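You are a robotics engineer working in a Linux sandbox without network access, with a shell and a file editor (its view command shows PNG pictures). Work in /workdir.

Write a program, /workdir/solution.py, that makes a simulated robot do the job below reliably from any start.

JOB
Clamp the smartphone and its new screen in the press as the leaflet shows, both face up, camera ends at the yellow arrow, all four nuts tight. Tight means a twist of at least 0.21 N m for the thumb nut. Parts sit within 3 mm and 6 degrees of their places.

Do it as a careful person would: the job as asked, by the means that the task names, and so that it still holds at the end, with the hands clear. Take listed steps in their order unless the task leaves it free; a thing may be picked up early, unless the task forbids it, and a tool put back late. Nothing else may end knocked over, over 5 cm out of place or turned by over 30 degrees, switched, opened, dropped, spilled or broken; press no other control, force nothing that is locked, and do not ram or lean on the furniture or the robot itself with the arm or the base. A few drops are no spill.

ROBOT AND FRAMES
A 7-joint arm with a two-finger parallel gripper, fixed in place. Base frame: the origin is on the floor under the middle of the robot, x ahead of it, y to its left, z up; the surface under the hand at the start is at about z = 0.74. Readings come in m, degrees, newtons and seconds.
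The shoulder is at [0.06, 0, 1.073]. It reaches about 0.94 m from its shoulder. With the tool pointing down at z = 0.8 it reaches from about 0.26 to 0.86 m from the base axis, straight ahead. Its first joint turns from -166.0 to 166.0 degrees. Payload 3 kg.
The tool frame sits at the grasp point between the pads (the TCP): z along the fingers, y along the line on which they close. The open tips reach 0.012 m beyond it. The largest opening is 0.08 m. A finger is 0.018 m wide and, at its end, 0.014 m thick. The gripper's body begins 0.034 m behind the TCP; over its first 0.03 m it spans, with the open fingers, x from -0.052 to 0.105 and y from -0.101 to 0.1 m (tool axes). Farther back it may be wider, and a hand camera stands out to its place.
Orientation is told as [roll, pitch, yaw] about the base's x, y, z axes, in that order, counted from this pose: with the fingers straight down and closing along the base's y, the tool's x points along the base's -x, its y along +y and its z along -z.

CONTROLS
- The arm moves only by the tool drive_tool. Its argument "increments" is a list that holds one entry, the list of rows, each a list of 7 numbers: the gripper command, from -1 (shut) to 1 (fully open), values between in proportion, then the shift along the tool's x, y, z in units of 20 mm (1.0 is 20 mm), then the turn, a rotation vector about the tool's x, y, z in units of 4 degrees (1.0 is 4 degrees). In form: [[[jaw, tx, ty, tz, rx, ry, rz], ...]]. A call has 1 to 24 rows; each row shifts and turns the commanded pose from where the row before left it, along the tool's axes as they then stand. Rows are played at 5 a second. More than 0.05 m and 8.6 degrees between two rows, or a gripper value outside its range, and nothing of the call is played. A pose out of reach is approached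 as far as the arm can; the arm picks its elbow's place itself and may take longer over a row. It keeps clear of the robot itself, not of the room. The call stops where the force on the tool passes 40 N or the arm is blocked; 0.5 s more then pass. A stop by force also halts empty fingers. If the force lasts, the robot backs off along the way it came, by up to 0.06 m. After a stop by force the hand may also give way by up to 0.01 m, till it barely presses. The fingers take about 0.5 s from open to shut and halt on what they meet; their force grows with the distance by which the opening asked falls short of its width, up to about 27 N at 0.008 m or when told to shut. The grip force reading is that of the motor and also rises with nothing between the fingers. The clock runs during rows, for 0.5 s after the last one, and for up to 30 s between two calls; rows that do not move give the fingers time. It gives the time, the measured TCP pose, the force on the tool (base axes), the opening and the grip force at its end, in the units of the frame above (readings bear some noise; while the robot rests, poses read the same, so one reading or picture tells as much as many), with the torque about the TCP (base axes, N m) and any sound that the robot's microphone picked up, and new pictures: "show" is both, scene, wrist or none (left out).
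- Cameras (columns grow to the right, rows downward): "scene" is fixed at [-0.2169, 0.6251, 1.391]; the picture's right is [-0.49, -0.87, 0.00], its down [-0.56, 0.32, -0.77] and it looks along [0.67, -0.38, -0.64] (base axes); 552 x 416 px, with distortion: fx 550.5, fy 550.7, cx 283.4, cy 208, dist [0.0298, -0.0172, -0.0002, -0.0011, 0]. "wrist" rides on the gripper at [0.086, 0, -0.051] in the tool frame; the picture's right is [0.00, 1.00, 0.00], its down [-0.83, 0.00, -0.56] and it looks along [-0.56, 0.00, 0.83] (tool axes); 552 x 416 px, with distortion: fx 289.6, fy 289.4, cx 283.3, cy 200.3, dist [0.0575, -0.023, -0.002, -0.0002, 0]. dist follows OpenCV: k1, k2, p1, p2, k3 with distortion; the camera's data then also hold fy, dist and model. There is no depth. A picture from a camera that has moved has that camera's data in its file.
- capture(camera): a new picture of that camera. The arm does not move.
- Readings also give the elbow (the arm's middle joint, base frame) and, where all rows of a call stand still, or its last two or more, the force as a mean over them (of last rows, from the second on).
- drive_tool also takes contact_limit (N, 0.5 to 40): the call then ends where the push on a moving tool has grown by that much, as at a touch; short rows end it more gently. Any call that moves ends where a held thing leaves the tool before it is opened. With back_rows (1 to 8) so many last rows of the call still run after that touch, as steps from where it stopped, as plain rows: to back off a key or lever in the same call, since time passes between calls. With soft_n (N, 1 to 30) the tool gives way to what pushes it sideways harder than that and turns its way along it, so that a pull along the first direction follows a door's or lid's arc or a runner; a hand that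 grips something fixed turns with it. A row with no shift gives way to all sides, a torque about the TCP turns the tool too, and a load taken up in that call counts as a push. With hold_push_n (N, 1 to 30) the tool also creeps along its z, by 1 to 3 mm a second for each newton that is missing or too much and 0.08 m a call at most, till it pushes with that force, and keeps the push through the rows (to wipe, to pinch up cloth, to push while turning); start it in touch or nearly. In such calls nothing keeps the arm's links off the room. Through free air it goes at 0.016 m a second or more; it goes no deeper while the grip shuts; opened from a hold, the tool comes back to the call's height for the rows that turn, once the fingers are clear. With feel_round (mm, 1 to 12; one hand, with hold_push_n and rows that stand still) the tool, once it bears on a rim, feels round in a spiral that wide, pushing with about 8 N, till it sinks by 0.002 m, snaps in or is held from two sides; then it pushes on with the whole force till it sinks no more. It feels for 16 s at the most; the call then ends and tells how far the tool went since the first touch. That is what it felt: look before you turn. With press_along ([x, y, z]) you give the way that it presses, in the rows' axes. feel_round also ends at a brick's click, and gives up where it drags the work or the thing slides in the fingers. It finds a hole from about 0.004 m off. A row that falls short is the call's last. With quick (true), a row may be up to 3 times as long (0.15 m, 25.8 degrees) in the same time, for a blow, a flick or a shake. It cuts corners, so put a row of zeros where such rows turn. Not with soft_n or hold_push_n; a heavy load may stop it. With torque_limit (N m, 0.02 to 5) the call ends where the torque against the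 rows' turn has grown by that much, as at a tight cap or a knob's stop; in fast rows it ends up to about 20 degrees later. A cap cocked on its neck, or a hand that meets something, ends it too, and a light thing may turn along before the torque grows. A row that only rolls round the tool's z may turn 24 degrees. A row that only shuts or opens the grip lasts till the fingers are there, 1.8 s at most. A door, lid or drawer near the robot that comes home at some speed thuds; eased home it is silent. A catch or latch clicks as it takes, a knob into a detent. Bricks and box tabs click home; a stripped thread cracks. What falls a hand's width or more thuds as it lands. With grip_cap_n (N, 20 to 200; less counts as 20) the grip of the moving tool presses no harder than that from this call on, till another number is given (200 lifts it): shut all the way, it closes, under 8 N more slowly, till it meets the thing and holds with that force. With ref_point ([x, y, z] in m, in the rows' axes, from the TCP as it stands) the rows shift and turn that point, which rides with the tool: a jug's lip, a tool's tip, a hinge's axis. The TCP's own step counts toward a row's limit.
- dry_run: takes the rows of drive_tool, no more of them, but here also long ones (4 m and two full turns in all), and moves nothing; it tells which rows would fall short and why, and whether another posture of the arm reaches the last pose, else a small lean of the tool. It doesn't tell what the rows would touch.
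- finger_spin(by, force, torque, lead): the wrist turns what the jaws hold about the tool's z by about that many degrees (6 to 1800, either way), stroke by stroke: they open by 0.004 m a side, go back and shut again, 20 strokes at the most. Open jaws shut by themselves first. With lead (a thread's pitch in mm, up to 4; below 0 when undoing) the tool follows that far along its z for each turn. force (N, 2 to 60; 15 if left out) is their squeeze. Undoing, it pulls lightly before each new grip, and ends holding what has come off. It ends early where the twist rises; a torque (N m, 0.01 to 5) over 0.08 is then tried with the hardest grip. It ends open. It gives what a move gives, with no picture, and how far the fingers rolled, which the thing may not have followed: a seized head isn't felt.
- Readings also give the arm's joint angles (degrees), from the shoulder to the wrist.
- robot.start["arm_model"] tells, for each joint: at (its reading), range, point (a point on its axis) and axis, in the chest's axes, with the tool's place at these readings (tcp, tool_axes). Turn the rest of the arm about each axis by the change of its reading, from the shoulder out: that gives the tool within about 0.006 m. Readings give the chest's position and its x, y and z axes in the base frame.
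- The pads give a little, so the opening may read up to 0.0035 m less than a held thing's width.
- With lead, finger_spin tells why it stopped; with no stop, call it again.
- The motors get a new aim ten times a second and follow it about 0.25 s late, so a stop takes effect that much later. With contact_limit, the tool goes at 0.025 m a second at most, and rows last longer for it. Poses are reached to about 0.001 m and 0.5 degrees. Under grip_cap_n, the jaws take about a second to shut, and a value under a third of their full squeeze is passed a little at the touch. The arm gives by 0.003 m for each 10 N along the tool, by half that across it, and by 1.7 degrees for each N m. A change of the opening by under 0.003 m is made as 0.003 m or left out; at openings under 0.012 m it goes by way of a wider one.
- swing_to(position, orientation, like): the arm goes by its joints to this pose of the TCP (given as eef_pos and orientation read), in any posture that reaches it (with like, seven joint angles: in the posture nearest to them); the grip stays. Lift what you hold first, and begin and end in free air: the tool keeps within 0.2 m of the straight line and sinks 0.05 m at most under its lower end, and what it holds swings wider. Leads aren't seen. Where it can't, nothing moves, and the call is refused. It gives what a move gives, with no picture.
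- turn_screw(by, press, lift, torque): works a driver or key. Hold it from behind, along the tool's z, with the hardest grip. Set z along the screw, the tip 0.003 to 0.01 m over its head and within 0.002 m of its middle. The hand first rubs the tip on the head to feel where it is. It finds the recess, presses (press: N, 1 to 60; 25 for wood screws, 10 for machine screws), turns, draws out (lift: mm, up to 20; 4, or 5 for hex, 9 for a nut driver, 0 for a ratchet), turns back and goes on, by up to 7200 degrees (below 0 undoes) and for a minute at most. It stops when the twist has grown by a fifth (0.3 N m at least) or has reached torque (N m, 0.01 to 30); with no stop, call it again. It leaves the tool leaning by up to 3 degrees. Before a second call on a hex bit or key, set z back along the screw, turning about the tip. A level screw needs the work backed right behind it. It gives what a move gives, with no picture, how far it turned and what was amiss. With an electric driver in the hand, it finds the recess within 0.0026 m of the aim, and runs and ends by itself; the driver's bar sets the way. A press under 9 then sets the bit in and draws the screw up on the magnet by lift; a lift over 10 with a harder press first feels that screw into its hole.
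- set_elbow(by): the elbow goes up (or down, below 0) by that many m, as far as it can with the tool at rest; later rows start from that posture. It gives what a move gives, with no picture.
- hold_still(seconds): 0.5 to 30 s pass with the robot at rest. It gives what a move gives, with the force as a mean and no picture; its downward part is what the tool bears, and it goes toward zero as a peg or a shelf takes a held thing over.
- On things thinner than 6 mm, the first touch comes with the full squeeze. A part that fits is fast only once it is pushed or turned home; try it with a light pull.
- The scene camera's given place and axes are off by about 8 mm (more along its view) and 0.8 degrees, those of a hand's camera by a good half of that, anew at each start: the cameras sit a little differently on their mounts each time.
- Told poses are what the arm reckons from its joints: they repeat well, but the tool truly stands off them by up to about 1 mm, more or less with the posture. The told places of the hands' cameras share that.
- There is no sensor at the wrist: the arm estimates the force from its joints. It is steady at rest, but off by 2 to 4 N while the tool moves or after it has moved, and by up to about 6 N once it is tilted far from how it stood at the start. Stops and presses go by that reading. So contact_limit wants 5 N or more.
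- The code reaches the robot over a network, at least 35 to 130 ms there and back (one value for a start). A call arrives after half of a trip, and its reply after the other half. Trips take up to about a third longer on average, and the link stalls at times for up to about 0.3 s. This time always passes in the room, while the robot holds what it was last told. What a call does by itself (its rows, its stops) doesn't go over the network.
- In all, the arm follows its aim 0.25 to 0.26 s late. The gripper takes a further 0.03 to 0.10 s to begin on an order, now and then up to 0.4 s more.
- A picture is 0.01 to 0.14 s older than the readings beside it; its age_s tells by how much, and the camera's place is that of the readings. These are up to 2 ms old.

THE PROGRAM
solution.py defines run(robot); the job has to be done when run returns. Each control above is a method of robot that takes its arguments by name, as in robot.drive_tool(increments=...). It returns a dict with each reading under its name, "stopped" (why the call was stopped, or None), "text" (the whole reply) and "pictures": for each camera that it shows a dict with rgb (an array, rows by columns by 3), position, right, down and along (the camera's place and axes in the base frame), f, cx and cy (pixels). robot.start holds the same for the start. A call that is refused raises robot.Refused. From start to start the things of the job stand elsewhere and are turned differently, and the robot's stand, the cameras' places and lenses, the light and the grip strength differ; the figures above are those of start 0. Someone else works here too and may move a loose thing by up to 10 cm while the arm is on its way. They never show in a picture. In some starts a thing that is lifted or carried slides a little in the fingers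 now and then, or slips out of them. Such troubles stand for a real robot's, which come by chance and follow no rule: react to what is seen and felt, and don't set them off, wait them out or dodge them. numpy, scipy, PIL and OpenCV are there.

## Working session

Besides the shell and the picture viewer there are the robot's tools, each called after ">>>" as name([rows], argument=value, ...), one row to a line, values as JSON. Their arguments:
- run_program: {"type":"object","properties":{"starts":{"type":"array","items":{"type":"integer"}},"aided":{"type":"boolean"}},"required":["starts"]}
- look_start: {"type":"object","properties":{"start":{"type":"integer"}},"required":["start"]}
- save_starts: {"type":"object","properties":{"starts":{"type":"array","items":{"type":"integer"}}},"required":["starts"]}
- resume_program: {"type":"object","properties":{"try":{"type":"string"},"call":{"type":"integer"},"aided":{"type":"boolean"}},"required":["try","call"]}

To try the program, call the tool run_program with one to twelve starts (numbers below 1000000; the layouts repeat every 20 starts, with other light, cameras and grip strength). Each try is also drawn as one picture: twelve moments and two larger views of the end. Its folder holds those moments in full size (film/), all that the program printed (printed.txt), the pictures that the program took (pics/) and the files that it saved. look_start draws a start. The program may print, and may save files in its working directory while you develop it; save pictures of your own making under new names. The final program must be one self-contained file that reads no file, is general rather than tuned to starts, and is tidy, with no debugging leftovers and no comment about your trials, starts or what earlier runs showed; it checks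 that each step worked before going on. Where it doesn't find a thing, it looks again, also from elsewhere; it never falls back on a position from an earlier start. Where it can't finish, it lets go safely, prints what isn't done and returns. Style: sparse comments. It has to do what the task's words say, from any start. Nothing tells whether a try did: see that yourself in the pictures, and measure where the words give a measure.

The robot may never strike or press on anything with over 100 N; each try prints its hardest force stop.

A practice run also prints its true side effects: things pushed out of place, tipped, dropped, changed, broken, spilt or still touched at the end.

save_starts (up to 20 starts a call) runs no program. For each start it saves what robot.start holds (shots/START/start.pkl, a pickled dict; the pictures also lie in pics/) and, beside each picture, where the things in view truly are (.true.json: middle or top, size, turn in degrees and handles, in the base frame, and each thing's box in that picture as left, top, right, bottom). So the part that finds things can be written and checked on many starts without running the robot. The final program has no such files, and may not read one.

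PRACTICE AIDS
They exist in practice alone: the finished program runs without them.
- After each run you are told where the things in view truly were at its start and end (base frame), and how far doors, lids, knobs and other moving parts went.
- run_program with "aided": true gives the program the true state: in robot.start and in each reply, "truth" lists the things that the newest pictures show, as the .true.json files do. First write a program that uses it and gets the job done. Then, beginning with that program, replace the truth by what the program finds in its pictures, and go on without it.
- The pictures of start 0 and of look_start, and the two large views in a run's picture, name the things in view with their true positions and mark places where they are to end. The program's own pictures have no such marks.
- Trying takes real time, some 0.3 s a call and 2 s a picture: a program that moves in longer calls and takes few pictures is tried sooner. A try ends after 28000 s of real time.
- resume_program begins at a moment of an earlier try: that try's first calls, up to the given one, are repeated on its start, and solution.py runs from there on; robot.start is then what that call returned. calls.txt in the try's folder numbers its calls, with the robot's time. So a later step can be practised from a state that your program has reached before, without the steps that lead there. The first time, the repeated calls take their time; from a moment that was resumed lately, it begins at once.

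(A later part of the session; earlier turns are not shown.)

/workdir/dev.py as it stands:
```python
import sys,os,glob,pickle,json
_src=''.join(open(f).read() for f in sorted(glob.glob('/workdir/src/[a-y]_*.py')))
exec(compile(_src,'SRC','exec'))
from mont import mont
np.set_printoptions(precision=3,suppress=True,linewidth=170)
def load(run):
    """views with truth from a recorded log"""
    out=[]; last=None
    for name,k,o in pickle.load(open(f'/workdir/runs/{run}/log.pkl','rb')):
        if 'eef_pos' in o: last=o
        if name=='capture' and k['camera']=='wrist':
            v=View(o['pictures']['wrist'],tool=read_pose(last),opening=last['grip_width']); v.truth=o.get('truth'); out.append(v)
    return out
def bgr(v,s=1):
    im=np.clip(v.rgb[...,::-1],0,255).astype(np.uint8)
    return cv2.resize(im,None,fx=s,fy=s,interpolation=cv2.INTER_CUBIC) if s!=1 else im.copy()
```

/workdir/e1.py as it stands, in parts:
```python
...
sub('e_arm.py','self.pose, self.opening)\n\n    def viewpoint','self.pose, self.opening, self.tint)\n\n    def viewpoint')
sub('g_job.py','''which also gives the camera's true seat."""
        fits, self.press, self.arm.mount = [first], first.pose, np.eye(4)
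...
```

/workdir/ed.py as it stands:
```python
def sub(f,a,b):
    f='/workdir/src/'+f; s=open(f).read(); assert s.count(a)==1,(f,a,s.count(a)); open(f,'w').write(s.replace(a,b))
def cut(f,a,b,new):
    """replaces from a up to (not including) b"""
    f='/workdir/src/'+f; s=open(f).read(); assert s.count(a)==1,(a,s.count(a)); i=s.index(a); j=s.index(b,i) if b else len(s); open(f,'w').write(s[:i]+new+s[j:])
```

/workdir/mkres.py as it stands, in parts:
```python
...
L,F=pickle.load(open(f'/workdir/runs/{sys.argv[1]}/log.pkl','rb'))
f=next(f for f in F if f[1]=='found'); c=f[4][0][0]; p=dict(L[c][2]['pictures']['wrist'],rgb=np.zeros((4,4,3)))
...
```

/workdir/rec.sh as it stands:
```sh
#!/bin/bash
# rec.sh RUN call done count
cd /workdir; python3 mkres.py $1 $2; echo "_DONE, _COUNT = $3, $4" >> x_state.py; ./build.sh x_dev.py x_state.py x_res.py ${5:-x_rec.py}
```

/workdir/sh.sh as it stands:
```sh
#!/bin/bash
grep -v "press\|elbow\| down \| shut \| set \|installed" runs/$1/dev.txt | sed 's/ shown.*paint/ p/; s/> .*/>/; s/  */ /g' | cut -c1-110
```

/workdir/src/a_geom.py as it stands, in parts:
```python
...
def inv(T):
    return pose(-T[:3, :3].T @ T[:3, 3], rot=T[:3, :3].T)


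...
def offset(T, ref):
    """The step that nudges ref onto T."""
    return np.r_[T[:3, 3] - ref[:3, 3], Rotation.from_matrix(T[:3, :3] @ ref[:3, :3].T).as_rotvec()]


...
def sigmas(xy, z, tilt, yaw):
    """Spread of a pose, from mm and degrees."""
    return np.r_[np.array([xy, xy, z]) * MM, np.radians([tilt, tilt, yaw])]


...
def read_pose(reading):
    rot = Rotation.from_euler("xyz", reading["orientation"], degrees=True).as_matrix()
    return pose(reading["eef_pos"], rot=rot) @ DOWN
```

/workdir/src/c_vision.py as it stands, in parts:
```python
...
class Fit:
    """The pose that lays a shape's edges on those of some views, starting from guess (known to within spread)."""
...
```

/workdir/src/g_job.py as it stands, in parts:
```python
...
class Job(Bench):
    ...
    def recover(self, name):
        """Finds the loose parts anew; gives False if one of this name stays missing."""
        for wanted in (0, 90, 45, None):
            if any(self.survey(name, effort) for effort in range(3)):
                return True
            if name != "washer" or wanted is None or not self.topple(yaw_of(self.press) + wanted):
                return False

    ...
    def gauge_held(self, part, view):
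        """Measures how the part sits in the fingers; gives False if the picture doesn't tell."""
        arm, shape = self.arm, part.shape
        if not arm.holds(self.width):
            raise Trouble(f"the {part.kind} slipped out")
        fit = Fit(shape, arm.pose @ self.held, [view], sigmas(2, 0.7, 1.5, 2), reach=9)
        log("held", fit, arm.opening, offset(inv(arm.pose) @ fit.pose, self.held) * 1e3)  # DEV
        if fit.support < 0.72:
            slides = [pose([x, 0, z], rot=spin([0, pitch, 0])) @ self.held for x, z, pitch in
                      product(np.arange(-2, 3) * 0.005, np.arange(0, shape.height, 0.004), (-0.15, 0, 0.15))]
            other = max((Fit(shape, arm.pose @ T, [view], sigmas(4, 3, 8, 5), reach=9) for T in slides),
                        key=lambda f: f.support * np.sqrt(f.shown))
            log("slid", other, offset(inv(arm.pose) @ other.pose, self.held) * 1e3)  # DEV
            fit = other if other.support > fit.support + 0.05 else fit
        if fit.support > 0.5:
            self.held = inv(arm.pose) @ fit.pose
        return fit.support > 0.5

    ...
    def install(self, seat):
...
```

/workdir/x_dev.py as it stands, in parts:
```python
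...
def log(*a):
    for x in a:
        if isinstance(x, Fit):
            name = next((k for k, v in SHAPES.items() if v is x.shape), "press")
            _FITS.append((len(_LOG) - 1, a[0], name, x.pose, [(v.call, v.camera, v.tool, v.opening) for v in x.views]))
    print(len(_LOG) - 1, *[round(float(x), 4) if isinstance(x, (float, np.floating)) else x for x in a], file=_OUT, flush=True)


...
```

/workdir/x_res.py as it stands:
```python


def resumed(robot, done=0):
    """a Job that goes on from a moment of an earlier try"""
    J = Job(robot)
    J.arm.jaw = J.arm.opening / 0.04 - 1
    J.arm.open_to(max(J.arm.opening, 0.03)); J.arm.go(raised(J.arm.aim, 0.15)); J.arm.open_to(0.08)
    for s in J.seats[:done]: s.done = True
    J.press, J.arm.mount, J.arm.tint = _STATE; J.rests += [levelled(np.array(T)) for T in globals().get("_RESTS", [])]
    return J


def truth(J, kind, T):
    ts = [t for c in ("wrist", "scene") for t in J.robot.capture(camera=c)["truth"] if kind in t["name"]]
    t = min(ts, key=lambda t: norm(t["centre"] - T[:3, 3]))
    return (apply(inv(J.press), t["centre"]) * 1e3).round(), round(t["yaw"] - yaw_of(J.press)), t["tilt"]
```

```bash
cd /workdir && python3 - <<'E'
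from ed import *
sub('g_job.py','''            other = max((Fit(shape, arm.pose @ T, [view], sigmas(4, 3, 8, 5), reach=9) for T in slides),
                        key=lambda f: f.support * np.sqrt(f.shown))
            log("slid", other, offset(inv(arm.pose) @ other.pose, self.held) * 1e3)  # DEV
            fit = other if other.support > fit.support + 0.05 else fit
''','''            others = [Fit(shape, arm.pose @ T, [view], sigmas(4, 3, 8, 5), reach=9) for T in slides]
            others = [f for f in others if f.paint > 0.5 and f.shown > 0.7 * fit.shown and f.support > fit.support + 0.05]
            fit = max(others, key=lambda f: f.support * np.sqrt(f.shown), default=fit)
            log("slid", fit, offset(inv(arm.pose) @ fit.pose, self.held) * 1e3)  # DEV
''')
E
grep -h " slid " runs/0[34]*/dev.txt | cut -c1-170 | tail -40; grep -B1 -h " slid " runs/048_start139/dev.txt | cut -c1-170; cat mkres.py; cat x_state.py | cut -c1-200
```

```text
286 slid <[459.4 358.8 739.5] yaw -45.3 tilt 0.4 sup 0.41 shown 0.73 paint 0.44> [-1.59  0.34  0.26 -5.08  3.66 -0.47]
259 slid <[310.5 415.2 828.2] yaw -74.6 tilt 1.2 sup 0.63 shown 0.75 paint 1.00> [ 1.79 -0.53 -1.2   8.99 23.35  0.39]
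300 slid <[382.4 487.  826.3] yaw -74.7 tilt 1.0 sup 0.66 shown 0.71 paint 1.00> [-0.97 -0.68  0.65 17.38 -4.52  1.48]
31 slid <[618.6 335.  743.2] yaw -177.3 tilt 13.1 sup 0.81 shown 0.42 paint 0.95> [  3.34  -0.25  -1.11 -26.75 255.48 -16.65]
222 slid <[370.5 613.5 740.1] yaw 123.5 tilt 6.3 sup 0.84 shown 0.42 paint 0.00> [  -0.01   -0.2    -2.87    8.2  -109.24   49.24]
67 slid <[690.9 424.  739.3] yaw -45.1 tilt 0.5 sup 0.50 shown 0.78 paint 1.00> [-0.92 -0.04  0.4   2.14 -8.39  0.11]
69 slid <[407.8 265.6 756.5] yaw -45.1 tilt 2.4 sup 0.48 shown 0.78 paint 1.00> [-0.51  0.2   0.65  1.39 31.49  0.38]
129 slid <[414.5 264.1 741.4] yaw -44.9 tilt 10.4 sup 0.50 shown 0.81 paint 0.14> [ -6.09  -2.92   0.97 138.53 -96.76 -67.5 ]
103 slid <[525.4 487.4 828.4] yaw -15.5 tilt 0.5 sup 0.66 shown 0.75 paint 1.00> [ 0.9   0.51 -0.86  9.43  8.84  0.29]
263 slid <[436.9 432.3 829.2] yaw -75.3 tilt 1.4 sup 0.66 shown 0.71 paint 1.00> [ 0.95  0.14 -0.89 -8.96 21.62  1.93]
299 slid <[765.5 -77.3 826.4] yaw -119.6 tilt 0.9 sup 0.70 shown 0.73 paint 1.00> [ 0.47 -0.11 -0.41  2.77 15.78 -0.23]
263 slid <[544.7 400.7 784.7] yaw -44.5 tilt 5.3 sup 0.63 shown 0.66 paint 0.65> [-0.31  0.04  0.25 -8.02 -5.47 -0.81]
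306 slid <[579.9 434.9 829.4] yaw -74.3 tilt 1.0 sup 0.74 shown 0.73 paint 1.00> [ 1.38 -0.02 -0.7   4.93 19.75  0.21]
168 slid <[482.8 390.6 785.9] yaw -45.0 tilt 0.4 sup 0.94 shown 0.80 paint 1.00> [ 0.04 -0.03  4.14  0.65 -3.02  2.24]
225 slid <[455.8 417.4 827. ] yaw 134.9 tilt 0.6 sup 0.75 shown 0.56 paint 1.00> [-0.28 -0.06  0.44  0.63  9.82  2.83]
214 slid <[218.8 473.  749.5] yaw -44.8 tilt 2.0 sup 0.99 shown 0.73 paint 1.00> [  0.34   0.4   -2.54 -26.73 -21.71  -0.16]
255 slid <[560.7 452.6 825.5] yaw -75.3 tilt 0.3 sup 0.69 shown 0.75 paint 1.00> [ 0.15  0.22  0.02 -6.63  0.16  7.35]
362 slid <[540.8  78.3 741.7] yaw -45.4 tilt 20.0 sup 0.69 shown 0.81 paint 1.00> [ 1.64  0.9  -0.28 -0.76 46.97 -0.5 ]
149 slid <[517.5 355.7 784.7] yaw -45.1 tilt 0.1 sup 0.91 shown 0.86 paint 0.85> [-0.71 -0.51  6.68 -4.26 -3.79  2.56]
166 slid <[490.9 382.4 826.5] yaw -45.2 tilt 1.0 sup 0.74 shown 0.60 paint 1.00> [-0.71 -0.08  0.37  8.76 -8.24  2.14]
230 slid <[579.1 363.7 826.2] yaw -74.8 tilt 0.8 sup 0.70 shown 0.73 paint 1.00> [ 0.16  0.42  0.48 -3.28 10.48 -0.08]
253 slid <[524.7 416.6 827.7] yaw -75.3 tilt 1.1 sup 0.71 shown 0.75 paint 1.00> [ 1.09  0.01 -0.59 -5.89 19.37  3.11]
400 slid <[510.6  53.2 743.4] yaw -45.4 tilt 24.3 sup 0.72 shown 0.79 paint 1.00> [  0.09   0.17  -0.67   8.84 -22.63  -4.14]
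403 slid <[525.5 417.4 826.5] yaw -15.0 tilt 0.7 sup 0.72 shown 0.79 paint 1.00> [-0.62  0.03  0.58 -7.32 -9.13 -2.21]
296 slid <[559.8 451.9 826.6] yaw -75.0 tilt 0.7 sup 0.68 shown 0.75 paint 1.00> [ 0.47 -0.23 -0.12 -2.24 16.1   1.83]
249 slid <[614.6 469.2 828.8] yaw -74.7 tilt 2.5 sup 0.69 shown 0.71 paint 1.00> [ 2.19  0.02 -1.12  3.2  40.09  1.86]
267 slid <[561.7 523.4 828. ] yaw -44.3 tilt 1.4 sup 0.60 shown 0.75 paint 1.00> [ 0.98 -0.   -0.77 24.86  0.94 -4.44]
118 slid <[406.9 539.  751.9] yaw -43.0 tilt 0.2 sup 0.67 shown 0.69 paint 1.00> [ 0.45  0.4  -0.41 -3.01  2.7  -3.86]
120 slid <[624.1 460.4 791.2] yaw -44.9 tilt 0.1 sup 0.69 shown 0.69 paint 1.00> [ 0.14  0.13  0.43 -0.65  1.48 -0.77]
322 slid <[621.  545.1 828.2] yaw -74.8 tilt 23.5 sup 0.65 shown 0.60 paint 0.00> [  -8.16   -0.93   -2.06 -203.76  358.45   -3.84]
324 slid <[609.6 531.2 822.9] yaw -73.4 tilt 13.8 sup 0.32 shown 0.77 paint 0.83> [  10.44   -2.14    0.86 -195.95 -125.5    70.57]
396 slid <[541.5 468.6 830.2] yaw -74.8 tilt 2.9 sup 0.63 shown 0.83 paint 0.38> [ 3.04 -0.17 -1.63 -4.78 55.94 -2.82]
270 slid <[543.3 469.2 827.4] yaw -75.0 tilt 1.4 sup 0.72 shown 0.73 paint 1.00> [ 0.77 -0.04 -0.5   2.82 24.35  1.98]
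293 slid <[489.3 523.2 827.2] yaw -75.2 tilt 0.9 sup 0.70 shown 0.73 paint 1.00> [ 0.66  0.01 -0.92 -9.01 16.28  2.29]
315 slid <[472.7 398.5 827.5] yaw -75.1 tilt 1.6 sup 0.72 shown 0.75 paint 1.00> [ 1.21  0.3  -0.72 10.43 20.82  0.1 ]
418 slid <[444.7 162.7 742.5] yaw -44.8 tilt 17.2 sup 0.72 shown 0.79 paint 1.00> [-0.44  0.2  -0.18  5.05 -9.85  0.6 ]
376 slid <[564.5 426.  737.8] yaw -44.9 tilt 19.5 sup 0.49 shown 0.85 paint 1.00> [   3.34    0.1    -2.55  -20.18 -340.51    0.05]
378 slid <[578.8 572.6 829.6] yaw -44.9 tilt 19.5 sup 0.50 shown 0.85 paint 1.00> [   2.97   -0.     -2.61  -38.46 -337.45   -0.43]
450 slid <[569.2 430.3 735.1] yaw -44.8 tilt 3.4 sup 0.46 shown 0.81 paint 1.00> [ -8.53  -0.16   0.25  35.01 -48.61  -1.37]
452 slid <[525.2 627.7 828.9] yaw -44.9 tilt 20.2 sup 0.50 shown 0.85 paint 1.00> [   1.67   -0.23   -1.1     8.63 -352.14    0.86]
322 held <[614.5 539.8 826.3] yaw -75.0 tilt 0.7 sup 0.57 shown 0.75 paint 1.00> 0.017 [ 0.2  -0.15 -0.16  8.71 -6.13  0.15]
322 slid <[621.  545.1 828.2] yaw -74.8 tilt 23.5 sup 0.65 shown 0.60 paint 0.00> [  -8.16   -0.93   -2.06 -203.76  358.45   -3.84]
324 held <[614.5 539.5 826.7] yaw -74.9 tilt 0.3 sup 0.09 shown 0.38 paint 0.93> 0.017 [ 0.31 -0.12  0.17 -0.43 -3.85  0.94]
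324 slid <[609.6 531.2 822.9] yaw -73.4 tilt 13.8 sup 0.32 shown 0.77 paint 0.83> [  10.44   -2.14    0.86 -195.95 -125.5    70.57]
--
396 held <[542.7 469.9 827.5] yaw -74.8 tilt 0.8 sup 0.64 shown 0.77 paint 0.38> 0.017 [ 0.34 -0.16  0.05  7.21 -4.03  3.72]
396 slid <[541.5 468.6 830.2] yaw -74.8 tilt 2.9 sup 0.63 shown 0.83 paint 0.38> [ 3.04 -0.17 -1.63 -4.78 55.94 -2.82]
from dev import *
L,F=pickle.load(open(f'/workdir/runs/{sys.argv[1]}/log.pkl','rb'))
f=next(f for f in F if f[1]=='found'); c=f[4][0][0]; p=dict(L[c][2]['pictures']['wrist'],rgb=np.zeros((4,4,3)))
mount=inv(View(p).told)@f[4][0][1]
Ps=[f[3] for f in F if f[1]=='press']; P=pose(np.mean([T[:3,3] for T in Ps],0),np.mean([yaw_of(T) for T in Ps]))
st=[l for l in open(f'/workdir/runs/{sys.argv[1]}/dev.txt') if ' tint ' in l]; tint=eval(st[-1].split(' tint ')[1]) if st else [1,1,1]
R={}
for f in F:
    if f[1]=='look' and len(f[4])==2 and f[2] in SHEETS and f[0]<int(sys.argv[2]): R.setdefault(f[2],f[3])
open('x_state.py','w').write(f"\n\n_STATE = np.array({P.tolist()}), np.array({mount.tolist()}), np.array({tint})\n_RESTS = {[T.tolist() for T in R.values()]}\n")


_STATE = np.array([[0.7060369174908958, 0.7081750286051844, 0.0, 0.44612097746724505], [-0.7081750286051844, 0.7060369174908958, -0.0, 0.42556422030464347], [-0.0, 0.0, 1.0, 0.756189411574484], [0.0, 
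_RESTS = [[[0.695587271006457, 0.7184411712273325, 0.000794920932003004, 0.34033522972399344], [-0.718439970736945, 0.6955828928136243, 0.0029064880057382276, 0.6481374768898263], [0.00153520724556001
_DONE, _COUNT = 2, 0
```

```bash
cd /workdir && ./sh.sh 048_start137 | sed -n 20,60p; ./sh.sh 048_start144 | tail -40
```

```text
26 found washer <[228.4 448. 751.2] yaw -44.9 tilt 1.3 sup 0.97 p 1.00>
26 found washer <[198.6 477.9 750.8] yaw -44.9 tilt 0.7 sup 0.97 p 1.00>
26 found washer <[338. 334.4 749.5] yaw -44.9 tilt 0.7 sup 0.69 p 0.62>
26 found nut <[681.9 54.5 740.2] yaw -44.9 tilt 0.7 sup 0.97 p 1.00>
26 found nut <[589.9 109.2 741.3] yaw -44.9 tilt 0.7 sup 0.97 p 1.00>
26 found nut <[589.9 189. 741.7] yaw -44.9 tilt 1.1 sup 0.96 p 1.00>
26 found nut <[642.7 17.3 739.8] yaw -44.9 tilt 0.4 sup 0.95 p 1.00>
28 look <[456.6 372. 739.8] yaw -129.8 tilt 0.3 sup 0.94 p 1.00>
31 look <[456.5 371.8 739.9] yaw -129.7 tilt 0.7 sup 0.89 p 1.00>
31 == fence [ 8.6 31. 4.1 2. 0.4 -12. 27.6 -72. -0. 0. ]
35 held <[455.5 371.5 739.7] yaw -129.3 tilt 0.4 sup 0.83 p 1.00>
37 held <[502. 441.6 782.7] yaw -45.5 tilt 0.1 sup 0.84 p 1.00>
42 seated <[503. 442. 756.1] yaw -45.0 tilt 0.4 sup 0.95 p 1.00>
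45 look <[348. 361.4 739.4] yaw -48.8 tilt 0.5 sup 0.95 p 1.00>
47 look <[348. 361.4 739.4] yaw -48.8 tilt 0.8 sup 0.94 p 1.00>
47 == fence [ 1.9 31. 15. 0. 0. 0. 17. 72. 0. 0. ]
51 held <[348.7 359.8 739.6] yaw -48.7 tilt 0.8 sup 0.87 p 1.00>
52 TROUBLE the arm stopped on its way (stopped in row 11: the held thing left the tool; the commanded pose is 
67 found fence on its ears <[406. 352.2 740.7] yaw 86.3 tilt 2.0 sup 0.94 p 1.00>
67 found fence on its ears <[395.6 529.2 777.4] yaw 44.1 tilt 9.9 sup 0.70 p 0.70>
67 found red pad <[426.3 617.2 750.9] yaw -45.9 tilt 0.9 sup 0.92 p 1.00>
67 found red pad <[416.5 628.2 750.3] yaw -45.0 tilt 1.7 sup 0.71 p 0.87>
67 found red pad <[405.9 638.3 751.3] yaw -45.1 tilt 1.3 sup 0.65 p 0.88>
67 found phone <[363.7 555.3 749.1] yaw -44.9 tilt 1.0 sup 0.95 p 1.00>
67 found screen <[301.1 491. 751.4] yaw -45.0 tilt 0.1 sup 0.90 p 1.00>
67 found green pad <[762.2 294.5 749.9] yaw -47.1 tilt 0.1 sup 0.99 p 1.00>
67 found green pad <[748. 309.4 751.6] yaw -48.0 tilt 3.3 sup 0.67 p 0.80>
67 found block <[696.7 233.9 751.3] yaw 133.0 tilt 1.1 sup 0.99 p 1.00>
67 found bar <[349. 257.8 739.1] yaw 48.2 tilt 0.9 sup 0.93 p 1.00>
67 found bar <[453.2 279.1 737.2] yaw 54.0 tilt 5.0 sup 0.92 p 1.00>
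67 found washer <[287.4 389.3 751.1] yaw -44.9 tilt 0.7 sup 0.99 p 1.00>
67 found washer <[258. 418.3 751.1] yaw -44.9 tilt 0.8 sup 0.98 p 1.00>
67 found washer <[198.3 478.3 750.5] yaw -44.9 tilt 0.4 sup 0.98 p 1.00>
67 found washer <[228.4 448. 751.3] yaw -44.9 tilt 1.0 sup 0.97 p 1.00>
67 found nut <[590. 189. 741.1] yaw -44.9 tilt 1.0 sup 0.97 p 1.00>
67 found nut <[590. 109.1 740.7] yaw -44.9 tilt 0.6 sup 0.97 p 1.00>
67 found nut <[681.8 54.6 740.3] yaw -44.9 tilt 0.5 sup 0.96 p 1.00>
67 found nut <[642.6 17.4 739.5] yaw -44.9 tilt 0.9 sup 0.94 p 1.00>
69 look <[405.5 329.8 744.1] yaw 75.9 tilt 13.6 sup 0.60 p 1.00>
71 look <[404.8 330.9 743.1] yaw 77.0 tilt 13.1 sup 0.35 p 1.00>
71 TROUBLE the fence on its ears isn't where it was
365 found nut <[564.7 428. 739.6] yaw -44.9 tilt 1.2 sup 0.89 p 1.00>
367 look <[564.6 428.9 735.8] yaw -44.9 tilt 1.4 sup 0.66 p 1.00>
369 look <[564.6 429.3 735.2] yaw -44.9 tilt 1.7 sup 0.60 p 1.00>
369 == nut [ 1.6 40. 8.4 0. 0. 0. 17.6 38. 50. 37. ]
376 held <[564.6 429.6 735.2] yaw -44.9 tilt 0.5 sup 0.35 p 1.00>
376 slid <[564.5 426. 737.8] yaw -44.9 tilt 19.5 sup 0.49 p 1.00>
378 held <[579.3 576.8 826.6] yaw -44.9 tilt 0.7 sup 0.37 p 1.00>
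378 slid <[578.8 572.6 829.6] yaw -44.9 tilt 19.5 sup 0.50 p 1.00>
379 TROUBLE the arm stopped on its way (out of reach)
394 found nut <[609.1 323.7 742.9] yaw -44.9 tilt 1.4 sup 0.94 p 1.00>
394 found nut <[620.8 213.4 744.8] yaw -44.9 tilt 1.4 sup 0.93 p 1.00>
394 found nut <[566.7 421.4 737.9] yaw -44.9 tilt 1.3 sup 0.86 p 1.00>
396 look <[607.3 324.4 744.1] yaw -44.9 tilt 1.0 sup 0.99 p 1.00>
398 look <[607.2 324.4 744.2] yaw -44.9 tilt 0.7 sup 0.98 p 1.00>
398 == nut [ 0.1 40. 11.5 0. 0. 0. 14.5 38. 50. 37. ]
404 held <[607.7 323.9 744.4] yaw -44.9 tilt 0.4 sup 0.97 p 1.00>
405 TROUBLE the arm stopped on its way (stopped in row 7: the held thing left the tool; the commanded pose is 
419 found nut <[620.7 213.2 744.6] yaw -44.9 tilt 1.5 sup 0.92 p 1.00>
419 found nut <[614.9 339.7 742.3] yaw -44.9 tilt 1.3 sup 0.92 p 1.00>
419 found nut <[566.7 421.1 738.6] yaw -44.9 tilt 2.4 sup 0.87 p 1.00>
421 look <[612.6 341.1 743.7] yaw -44.9 tilt 0.9 sup 0.99 p 1.00>
423 look <[612.4 340.9 744.2] yaw -44.9 tilt 0.6 sup 0.98 p 1.00>
423 == nut [ 0.1 40. 11.5 0. 0. 0. 14.5 38. 50. 37. ]
428 held <[612.4 340.9 744.5] yaw -44.9 tilt 0.3 sup 0.97 p 1.00>
430 held <[579.5 575.1 826.3] yaw -14.9 tilt 0.6 sup 0.93 p 1.00>
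440 seated <[580.4 575.4 799. ] yaw -44.9 tilt 0.1 sup 0.90 p 1.00>
442 look <[567. 422.2 735.1] yaw -44.9 tilt 1.1 sup 0.63 p 1.00>
444 look <[566.8 422.1 735.4] yaw -44.9 tilt 1.1 sup 0.56 p 1.00>
444 == nut [ 1.5 40. 8.5 0. 0. 0. 17.5 -38. 50. 37. ]
450 held <[566.8 422.7 735.3] yaw -44.9 tilt 0.6 sup 0.28 p 1.00>
450 slid <[569.2 430.3 735.1] yaw -44.8 tilt 3.4 sup 0.46 p 1.00>
452 held <[525.4 629.9 827.1] yaw -44.9 tilt 0.4 sup 0.38 p 1.00>
452 slid <[525.2 627.7 828.9] yaw -44.9 tilt 20.2 sup 0.50 p 1.00>
462 seated <[526.3 628.9 794.4] yaw -44.9 tilt 0.5 sup 0.73 p 1.00>
464 look <[620.2 213.3 745.3] yaw -44.9 tilt 0.5 sup 0.98 p 1.00>
466 look <[620.7 213. 744.4] yaw -44.9 tilt 0.9 sup 0.98 p 1.00>
466 == nut [ 0.3 40. 11.5 0. 0. 0. 14.5 38. -50. 37. ]
471 held <[620.8 213.2 744.6] yaw -44.9 tilt 0.6 sup 0.96 p 1.00>
473 held <[509.3 504.5 827. ] yaw -14.8 tilt 0.4 sup 0.85 p 1.00>
483 seated <[508.9 504.8 799.9] yaw -44.9 tilt 0.8 sup 0.93 p 1.00>
```

```bash
cd /workdir && cat >> mkres.py <<'E'
H=[f for f in F if f[1]=='held' and f[0]<=int(sys.argv[2])]
if H:
    h=H[-1]; now=read_pose([o for n,k,o in L[:int(sys.argv[2])+1] if 'eef_pos' in o][-1])
    open('x_state.py','a').write(f"_REL = np.array({(now@inv(h[4][0][2])@h[3]).tolist()})\n")
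E
cat > x_rec.py <<'E'


def dev_main(robot):
    J = resumed(robot, _DONE)
    seat = J.seats[_DONE]; J.released = globals().get("_REL", np.eye(4))
    J.recover(seat.kind)
    try:
        for seat in J.seats[_DONE:_DONE + _COUNT]:
            log("installed", J.install(seat)); print(truth(J, seat.kind.split()[-1], J.press @ seat.pose))
    except Trouble as t: print("gave up", t)
E
./rec.sh 048_start137 52 1 1
```

```text
(no output)
```

>>> resume_program(try="048_start137", call=52, aided=true)

```text
start 137: the program ran to its end; ended at 298 s after 69 calls; force stops 0; side effects: none; picture: runs/049_start137/film.png
truly, at the start (base frame, m): end fence middle [0.351, 0.357, 0.75], turned 131.0 degrees; end fence middle [0.453, 0.368, 0.75], turned 50.0 degrees; red silicone pad middle [0.427, 0.617, 0.753], turned -45.0 degrees; open smartphone middle [0.364, 0.554, 0.754], turned -45.0 degrees; new screen middle [0.301, 0.491, 0.752], turned -45.0 degrees; green foam pad middle [0.762, 0.294, 0.753], turned -47.0 degrees; pressure block middle [0.697, 0.234, 0.755], turned -47.0 degrees; clamp bar middle [0.349, 0.258, 0.745], turned 48.0 degrees; clamp bar middle [0.455, 0.279, 0.745], turned 54.0 degrees; washer middle [0.198, 0.478, 0.752], turned -45.0 degrees; washer middle [0.228, 0.448, 0.752], turned -45.0 degrees; washer middle [0.258, 0.419, 0.752], turned -45.0 degrees; washer middle [0.287, 0.389, 0.752], turned -45.0 degrees; thumb nut middle [0.588, 0.19, 0.751], turned 3.0 degrees; thumb nut middle [0.682, 0.054, 0.747], turned -5.0 degrees; thumb nut middle [0.588, 0.111, 0.751], turned -168.0 degrees
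truly, at the end (base frame, m): end fence middle [0.6, 0.344, 0.766], turned -45.0 degrees; end fence middle [0.506, 0.438, 0.766], turned 135.0 degrees; red silicone pad middle [0.427, 0.617, 0.753], turned -45.0 degrees; open smartphone middle [0.364, 0.554, 0.754], turned -45.0 degrees; new screen middle [0.301, 0.491, 0.752], turned -45.0 degrees; green foam pad middle [0.762, 0.294, 0.753], turned -47.0 degrees; pressure block middle [0.697, 0.234, 0.755], turned -47.0 degrees; clamp bar middle [0.349, 0.258, 0.745], turned 48.0 degrees; clamp bar middle [0.455, 0.279, 0.745], turned 54.0 degrees; washer middle [0.198, 0.478, 0.752], turned -45.0 degrees; washer middle [0.228, 0.448, 0.752], turned -45.0 degrees; washer middle [0.258, 0.419, 0.752], turned -45.0 degrees; washer middle [0.287, 0.389, 0.752], turned -45.0 degrees; thumb nut middle [0.588, 0.19, 0.751], turned 3.0 degrees; thumb nut middle [0.682, 0.054, 0.747], turned -5.0 degrees; thumb nut middle [0.588, 0.111, 0.751], turned -168.0 degrees
(array([66., -0., 10.]), 0, 0)
troubles: []
calls 70 real 236 robot 297.3
```

```bash
cd /workdir && ./sh.sh 049_start137 | grep -v found; ./rec.sh 048_start144 351 14 3
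```

```text
18 look <[406.7 351.9 739.3] yaw 85.0 tilt 3.1 sup 0.82 p 1.00>
20 look <[406.4 351.6 739.8] yaw 85.4 tilt 3.2 sup 0.76 p 1.00>
20 == fence on its back [ 18.3 80. 8.7 0. 0. 0. 22. 54.8 -212. 12.8]
28 held <[406.4 351.3 739.9] yaw -93.0 tilt 6.0 sup 0.56 p 1.00>
28 slid <[406.4 351.3 739.9] yaw -93.0 tilt 6.0 sup 0.56 p 1.00>
32 held <[442.5 202. 783.9] yaw -44.8 tilt 65.4 sup 0.52 p 1.00>
32 slid <[442.5 202. 783.9] yaw -44.8 tilt 65.4 sup 0.52 p 1.00>
49 look <[457.2 187.7 739.4] yaw -39.4 tilt 0.5 sup 0.97 p 1.00>
51 look <[457.2 187.5 739.9] yaw -39.4 tilt 0.7 sup 0.94 p 1.00>
51 == fence [ 2.8 31. 15. 0. 0. 0. 17. 72. 0. 0. ]
55 held <[457.6 187.6 739.7] yaw -39.5 tilt 0.9 sup 0.85 p 1.00>
58 held <[604.2 340.5 782.9] yaw 134.8 tilt 0.4 sup 0.84 p 1.00>
67 seated <[604.7 340. 756.1] yaw 135.0 tilt 0.2 sup 0.94 p 1.00>
```

>>> resume_program(try="048_start144", call=351, aided=true)

```text
start 144: the program ran to its end; ended at 749 s after 136 calls; force stops 0; side effects: none; picture: runs/050_start144/film.png
truly, at the start (base frame, m): end fence middle [0.326, 0.458, 0.75], turned -131.0 degrees; end fence middle [0.528, 0.426, 0.75], turned 47.0 degrees; red silicone pad middle [0.373, 0.764, 0.753], turned -43.0 degrees; open smartphone middle [0.313, 0.698, 0.754], turned -43.0 degrees; new screen middle [0.253, 0.633, 0.752], turned -43.0 degrees; green foam pad middle [0.758, 0.425, 0.753], turned -46.0 degrees; pressure block middle [0.694, 0.363, 0.755], turned -46.0 degrees; clamp bar middle [0.41, 0.361, 0.745], turned 52.0 degrees; clamp bar middle [0.431, 0.437, 0.745], turned 54.0 degrees; washer middle [0.151, 0.615, 0.752], turned -43.0 degrees; washer middle [0.182, 0.587, 0.752], turned -43.0 degrees; washer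 middle [0.212, 0.558, 0.752], turned -43.0 degrees; washer middle [0.243, 0.53, 0.752], turned -43.0 degrees; thumb nut middle [0.607, 0.325, 0.751], turned -46.0 degrees; thumb nut middle [0.62, 0.214, 0.751], turned 68.0 degrees; thumb nut middle [0.512, 0.367, 0.747], turned 125.0 degrees
truly, at the end (base frame, m): end fence middle [0.565, 0.52, 0.766], turned -45.0 degrees; end fence middle [0.47, 0.614, 0.766], turned 135.0 degrees; red silicone pad middle [0.518, 0.567, 0.758], turned -45.0 degrees; open smartphone middle [0.516, 0.567, 0.763], turned -45.0 degrees; new screen middle [0.518, 0.567, 0.768], turned -45.0 degrees; green foam pad middle [0.517, 0.567, 0.771], turned -45.0 degrees; pressure block middle [0.518, 0.567, 0.777], turned -45.0 degrees; clamp bar middle [0.491, 0.594, 0.786], turned -45.0 degrees; clamp bar middle [0.545, 0.54, 0.786], turned -45.0 degrees; washer middle [0.58, 0.576, 0.792], turned -72.0 degrees; washer middle [0.526, 0.629, 0.792], turned -65.0 degrees; washer middle [0.509, 0.505, 0.792], turned -74.0 degrees; thumb nut middle [0.526, 0.629, 0.806], turned -15.0 degrees; thumb nut middle [0.509, 0.505, 0.806], turned 102.0 degrees; thumb nut middle [0.58, 0.576, 0.806], turned -1.0 degrees; thumb nut middle [0.455, 0.559, 0.806], turned -22.0 degrees
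(array([38., 50., 50.]), 44, 0)
(array([-38.,  50.,  50.]), 30, 0)
(array([ 38., -50.,  50.]), 147, 0)
troubles: [['57', 'the arm stopped on its way (stopped in row 5: the']]
calls 137 real 208 robot 748.6
```

```bash
cd /workdir && ./sh.sh 050_start144; cat off.py; ./sh.sh 048_start138 | grep -v "found\|held\|seated" | sed -n 10,80p
```

```text
16 found nut <[621.1 213. 744.7] yaw -44.9 tilt 1.6 sup 0.92 p 1.00>
16 found nut <[609.3 323.4 742.5] yaw -44.9 tilt 1.2 sup 0.91 p 1.00>
16 found nut <[565.2 427.6 740.5] yaw -44.9 tilt 1.5 sup 0.90 p 1.00>
18 look <[564.6 429.1 740.5] yaw -44.9 tilt 1.5 sup 0.90 p 1.00>
20 look <[564.6 429.4 740.1] yaw -44.9 tilt 1.7 sup 0.80 p 1.00>
20 == nut on its head [ 17. 38. 4.9 25. 5.1 0. 15.3 55. -158. 5.5]
29 held <[566.6 428.5 740.6] yaw -44.9 tilt 1.1 sup 0.75 p 1.00>
32 held <[445.6 416.4 777.6] yaw 135.1 tilt 85.5 sup 0.72 p 1.00>
32 slid <[445.6 416.6 776.5] yaw 134.9 tilt 85.4 sup 0.79 p 1.00>
47 found nut <[459.8 401.6 741. ] yaw -44.9 tilt 0.2 sup 0.96 p 1.00>
47 found nut <[620.8 213.1 744.6] yaw -44.9 tilt 1.4 sup 0.93 p 1.00>
47 found nut <[610.4 322.7 741.2] yaw -44.9 tilt 1.7 sup 0.93 p 1.00>
49 look <[460.5 402.5 739. ] yaw -44.9 tilt 0.7 sup 0.92 p 1.00>
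51 look <[460.1 402. 740. ] yaw -44.9 tilt 0.3 sup 0.90 p 1.00>
51 == nut [ 0. 40. 11.5 0. 0. 0. 14.5 38. 50. 37. ]
56 held <[460.3 402.2 740.4] yaw -44.9 tilt 0.4 sup 0.87 p 1.00>
57 TROUBLE the arm stopped on its way (stopped in row 5: the held thing left the tool; the commanded pose is n
71 found nut <[459. 401.5 740.9] yaw -44.9 tilt 0.8 sup 0.95 p 1.00>
71 found nut <[609.4 323.4 742.6] yaw -44.9 tilt 1.3 sup 0.94 p 1.00>
71 found nut <[620.9 213. 744.6] yaw -44.9 tilt 1.8 sup 0.94 p 1.00>
73 look <[460.3 402.5 738.8] yaw -44.9 tilt 0.8 sup 0.93 p 1.00>
76 look <[459.8 402.3 739.6] yaw -44.9 tilt 0.5 sup 0.88 p 1.00>
76 == nut [ 0. 40. 11.5 0. 0. 0. 14.5 38. 50. 37. ]
80 held <[460.1 402.2 740.3] yaw -44.9 tilt 0.4 sup 0.85 p 1.00>
82 held <[578.8 576. 826.9] yaw -45.0 tilt 0.2 sup 0.92 p 1.00>
92 seated <[580.1 575.3 799.2] yaw -44.9 tilt 0.5 sup 0.90 p 1.00>
96 look <[607.2 324.7 744. ] yaw -44.9 tilt 0.8 sup 0.98 p 1.00>
98 look <[607. 324.5 744.5] yaw -44.9 tilt 0.5 sup 0.98 p 1.00>
98 == nut [ 0. 40. 11.5 0. 0. 0. 14.5 -38. 50. 37. ]
105 held <[607.3 324.4 744.3] yaw -44.9 tilt 0.5 sup 0.98 p 1.00>
108 held <[525.7 628.2 827.3] yaw -14.8 tilt 0.3 sup 0.93 p 1.00>
116 seated <[526.5 629.7 798.8] yaw -44.9 tilt 0.4 sup 0.91 p 1.00>
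120 look <[620.2 213.6 745.3] yaw -44.9 tilt 0.4 sup 0.98 p 1.00>
122 look <[621.2 213. 743.6] yaw -44.9 tilt 1.4 sup 0.94 p 1.00>
122 == nut [ 0.3 40. 11.5 0. 0. 0. 14.5 38. -50. 37. ]
126 held <[620.8 212.5 744.5] yaw -44.9 tilt 0.7 sup 0.97 p 1.00>
128 held <[509. 504.6 827.5] yaw -15.0 tilt 0.6 sup 0.83 p 1.00>
134 seated <[508.9 504.9 800. ] yaw -44.9 tilt 0.8 sup 0.94 p 1.00>
# offline bench from a run's own pictures
from dev import *
import dev, time
dev.log=lambda *a:None
class FakeArm(Arm):
    def __init__(s): s.shoulder=np.array([.06,0,1.073]); s.aim=tool_pose([.5,.3,1],45); s.opening=.08; s.jaw=-1; s.reply={'joint angles':[0]*7}
class Run:
    def __init__(s,run):
        s.run=run; s.tint=1.0; s.L,s.F=pickle.load(open(f'/workdir/runs/{run}/log.pkl','rb'))
        s.caps=[i for i,(n,k,o) in enumerate(s.L) if n=='capture' and k['camera']=='wrist']
        s.files=sorted(glob.glob(f'/workdir/runs/{run}/pics/*_wrist.png'),key=lambda f:int(os.path.basename(f).split('_')[0]))[1:]
        f=next(f for f in s.F if f[1]=='found'); s.mount=np.eye(4); s.mount=inv(s.view(f[4][0][0]).told)@f[4][0][1]
        cal=[f for f in s.F if f[1]=='cal']; s.first=cal[-1][0]
        fits=[]
        for f in cal:
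            v=s.view(f[4][0][0]); fits.append(Fit(PRESS,cal[-1][3],[v],sigmas(4,5,.6,1),reach=9))
        _,s.press=calibrate([f for f in fits if f.good],cal[-1][3])
        g=np.median(np.vstack([f.views[0].colours(apply(f.pose,PRESS.patches['grey'])) for f in fits]),0); s.tint=g/g[1]/PLATE_COLOUR
    def view(s,i):
        p=dict(s.L[i][2]['pictures']['wrist']); p['rgb']=cv2.imread(s.files[s.caps.index(i)])[...,::-1]
        last=[o for n,k,o in s.L[:i] if 'eef_pos' in o][-1]
        v=View(p,s.mount,read_pose(last),last['grip_width'],s.tint); v.truth=s.L[i][2].get('truth'); v.call=i; return v
    def bench(s,after=None,done=0,effort=0):
        J=Job.__new__(Job); J.arm=FakeArm(); J.seats=leaflet_steps(); J.press=s.press; J.planner=True if after else None; J.loose=[];J.bumps=[];J.ghosts=[];J.released=np.eye(4)
        for x in J.seats[:done]: x.done=True
        c=[i for i in s.caps if i>(after or s.first)]; it=iter(c[:1]*(int(s.run[:3])<=20)+c); J.look_over=J.look_from=lambda *a,**k:s.view(next(it))
        J.rests=[]; J.views=[]; J.survey(J.seats[done].kind if after else None,effort); return J
def terrain_picture(J,view=None):
    T=J.planner.terrain
    im=cv2.applyColorMap(np.clip(np.sqrt(T.heights/.25)*255,0,255).astype(np.uint8),cv2.COLORMAP_BONE)[::-1][130:720,100:1100]
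    ims=[im]
    if view is not None: ims.append(plan_view(view,T.frame,T.HALF*MM,MM)[0][::-1,:,::-1][130:720,100:1100].astype(np.uint8))
    mont(ims,'/workdir/v/a.png',1,0.75)
def plan_all(J):
    for seat in J.seats:
        if seat.done: continue
        t=time.time()
        try: part,g=J.choose(seat)
        except Trouble as e: print('  ',e); seat.done=True; continue
        at=(apply(inv(J.press),part.pose[:3,3])*1e3).round()
        if not g:
            J.set_apart(part); P=J.planner.shove(part,seat); print('   ',seat.kind,'no grip',at,None if P is None else (apply(inv(J.press),P[-1,:3,3])*1e3).round(),round(time.time()-t,1))
        elif g.cost>2.5 or time.time()-t>2: print('   ',seat.kind,at,f'cost {g.cost:.1f} open {g.opening*1e3:.0f} bite {g.bite*1e3:.1f}',((g.pose@[0,0,TIPS,1])[:3]*1e3).round(),Rotation.from_matrix((g.pose@DOWN)[:3,:3]).as_euler('yxz',True).round(),(apply(inv(J.press),g.target[:3,3])*1e3).round(),round(time.time()-t,1))
        if seat.kind in SHEETS: J.rests.append(part.pose)
        J.loose.remove(part); seat.done=True
if __name__=='__main__':
    for run in sys.argv[1:]:
        R=Run(run); J=R.bench(); print(run,len(J.loose)); terrain_picture(J,R.view([i for i in R.caps if i>R.first][0])); plan_all(J)
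44 look <[553. 229.9 740.5] yaw 99.3 tilt 0.2 sup 0.93 p 1.00>
46 look <[552.9 229.8 740.6] yaw 99.3 tilt 0.5 sup 0.82 p 1.00>
46 == fence [ 0.1 31. 15. 0. 0. 0. 17. 72. 0. 0. ]
66 look <[528.3 669.5 750.8] yaw -43.2 tilt 0.1 sup 0.96 p 1.00>
68 look <[528.3 669.7 750.7] yaw -43.2 tilt 0.0 sup 0.93 p 1.00>
68 == red pad [ 9.6 71. 2.1 6. 0. -1.3 10.7 -0. 0. 0. ]
91 look <[467.3 604.7 750.8] yaw -43.2 tilt 0.5 sup 0.97 p 1.00>
93 look <[467.3 604.7 750.6] yaw -43.2 tilt 0.6 sup 0.92 p 1.00>
93 == phone [ 0.1 71. 7. 0. 0. 0. 12. -0. 0. 4. ]
111 look <[406.8 539.5 751.4] yaw -43.2 tilt 0.1 sup 0.93 p 1.00>
113 look <[406.8 539.6 751.5] yaw -43.2 tilt 0.2 sup 0.90 p 1.00>
113 == screen [ 0.1 71. 4. 0. 0. 0. 10. -0. 0. 11. ]
118 slid <[406.9 539. 751.9] yaw -43.0 tilt 0.2 sup 0.67 p 1.00>
120 slid <[624.1 460.4 791.2] yaw -44.9 tilt 0.1 sup 0.69 p 1.00>
127 look <[836.2 341.6 750.5] yaw -45.0 tilt 0.4 sup 0.99 p 1.00>
129 look <[836.1 341.7 750.6] yaw -45.0 tilt 0.4 sup 0.98 p 1.00>
129 == green pad None
129 slide [222.31 103.33 10.88 222.33 90.33 10.88] 35.0
130 TROUBLE the arm stopped on its way (stopped in row 24: the force on the tool passed its limit at 279 N (th
145 look <[836.1 341.6 750.5] yaw -45.1 tilt 0.2 sup 0.99 p 1.00>
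147 look <[836. 341.5 750.8] yaw -45.1 tilt 0.5 sup 0.98 p 1.00>
147 == green pad None
147 slide [222.48 103.16 11.08 222.47 90.16 11.08] 35.0
148 TROUBLE the arm stopped on its way (stopped in row 24: the force on the tool passed its limit at 108 N (th
163 look <[836.1 341.8 750.7] yaw -45.1 tilt 0.5 sup 0.99 p 1.00>
165 look <[836.1 341.9 750.5] yaw -45.1 tilt 0.2 sup 0.98 p 1.00>
165 == green pad None
167 look <[773.4 278.8 750.9] yaw -45.0 tilt 0.0 sup 0.99 p 1.00>
169 look <[773.3 278.7 750.8] yaw -45.0 tilt 0.2 sup 0.98 p 1.00>
169 room block True
194 look <[836.3 341.9 750.9] yaw -45.1 tilt 0.3 sup 0.99 p 1.00>
196 look <[836.3 341.9 750.6] yaw -45.1 tilt 0.1 sup 0.98 p 1.00>
196 == green pad None
196 slide [222.36 103.69 10.89 222.36 90.69 10.89] 35.0
197 TROUBLE the arm stopped on its way (stopped in row 24: the force on the tool passed its limit at 40 N (the
213 look <[836.3 341.7 750.3] yaw -45.2 tilt 0.2 sup 0.99 p 1.00>
215 look <[836.2 341.8 750.1] yaw -45.1 tilt 0.1 sup 0.97 p 1.00>
215 == green pad None
217 look <[763.1 288.6 750.9] yaw -45.0 tilt 0.2 sup 0.99 p 1.00>
219 look <[763.1 288.6 750.9] yaw -45.0 tilt 0.1 sup 0.98 p 1.00>
219 room block True
247 look <[836.2 341.7 750.8] yaw -45.2 tilt 0.2 sup 0.98 p 1.00>
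249 look <[836.3 341.7 750.7] yaw -45.1 tilt 0.2 sup 0.98 p 1.00>
249 == green pad None
251 look <[778.9 285.8 751.1] yaw -45.1 tilt 0.1 sup 0.99 p 1.00>
253 look <[778.9 285.8 751.1] yaw -45.1 tilt 0.1 sup 0.99 p 1.00>
253 room block True
278 look <[836.3 341.6 750.7] yaw -45.2 tilt 0.6 sup 0.98 p 1.00>
280 look <[836.3 341.6 750.8] yaw -45.1 tilt 0.3 sup 0.96 p 1.00>
280 == green pad None
280 slide [222.6 103.39 11.08 222.59 90.39 11.08] 35.0
292 look <[831.2 336.4 750.8] yaw -44.9 tilt 0.3 sup 0.98 p 1.00>
294 look <[831.2 336.4 750.8] yaw -44.8 tilt 0.3 sup 0.98 p 1.00>
294 == green pad [ 20. 62. 2.2 20.4 -46.1 -0.8 11. -211.8 -8.8 -5.1]
326 look <[469.2 606.4 750.5] yaw -43.7 tilt 0.0 sup 0.98 p 1.00>
328 look <[469.1 606.6 750.8] yaw -43.7 tilt 0.1 sup 0.85 p 1.00>
328 == green pad [ 0.1 71. 5. 0. 0. 0. 11. -0. 0. 13. ]
347 look <[772.5 279.1 751. ] yaw -45.0 tilt 0.2 sup 0.99 p 1.00>
349 look <[772.7 279. 750.8] yaw -45.0 tilt 0.2 sup 0.90 p 1.00>
349 == block [ 0.1 71. 8. 0. 0. 0. 12. -0. 0. 17. ]
367 look <[458.6 362.2 740.2] yaw 38.8 tilt 0.4 sup 0.96 p 1.00>
369 look <[458.5 362.3 739.7] yaw 38.8 tilt 0.7 sup 0.90 p 1.00>
369 == bar [ 0.4 34. 8.5 0. 0. 0. 13.5 -38. 0. 25. ]
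386 look <[550. 376.8 740.7] yaw 61.1 tilt 0.5 sup 0.95 p 1.00>
388 look <[549.9 377. 740.2] yaw 61.1 tilt 0.0 sup 0.94 p 1.00>
388 == bar [ 4.9 34. 7.8 10. -0. -21.9 14. 38. 0. 25. ]
407 look <[304.4 522.7 751.1] yaw -45.1 tilt 0.3 sup 1.00 p 1.00>
409 look <[304.5 522.1 752.1] yaw -45.1 tilt 0.9 sup 0.97 p 1.00>
409 == washer [ 0. 30. 5. 0. 0. 0. 9. -38. -50. 35.]
426 look <[335.4 494.1 750.7] yaw -45.1 tilt 0.2 sup 0.99 p 1.00>
428 look <[335.1 493.4 752. ] yaw -45.1 tilt 0.9 sup 0.98 p 1.00>
```

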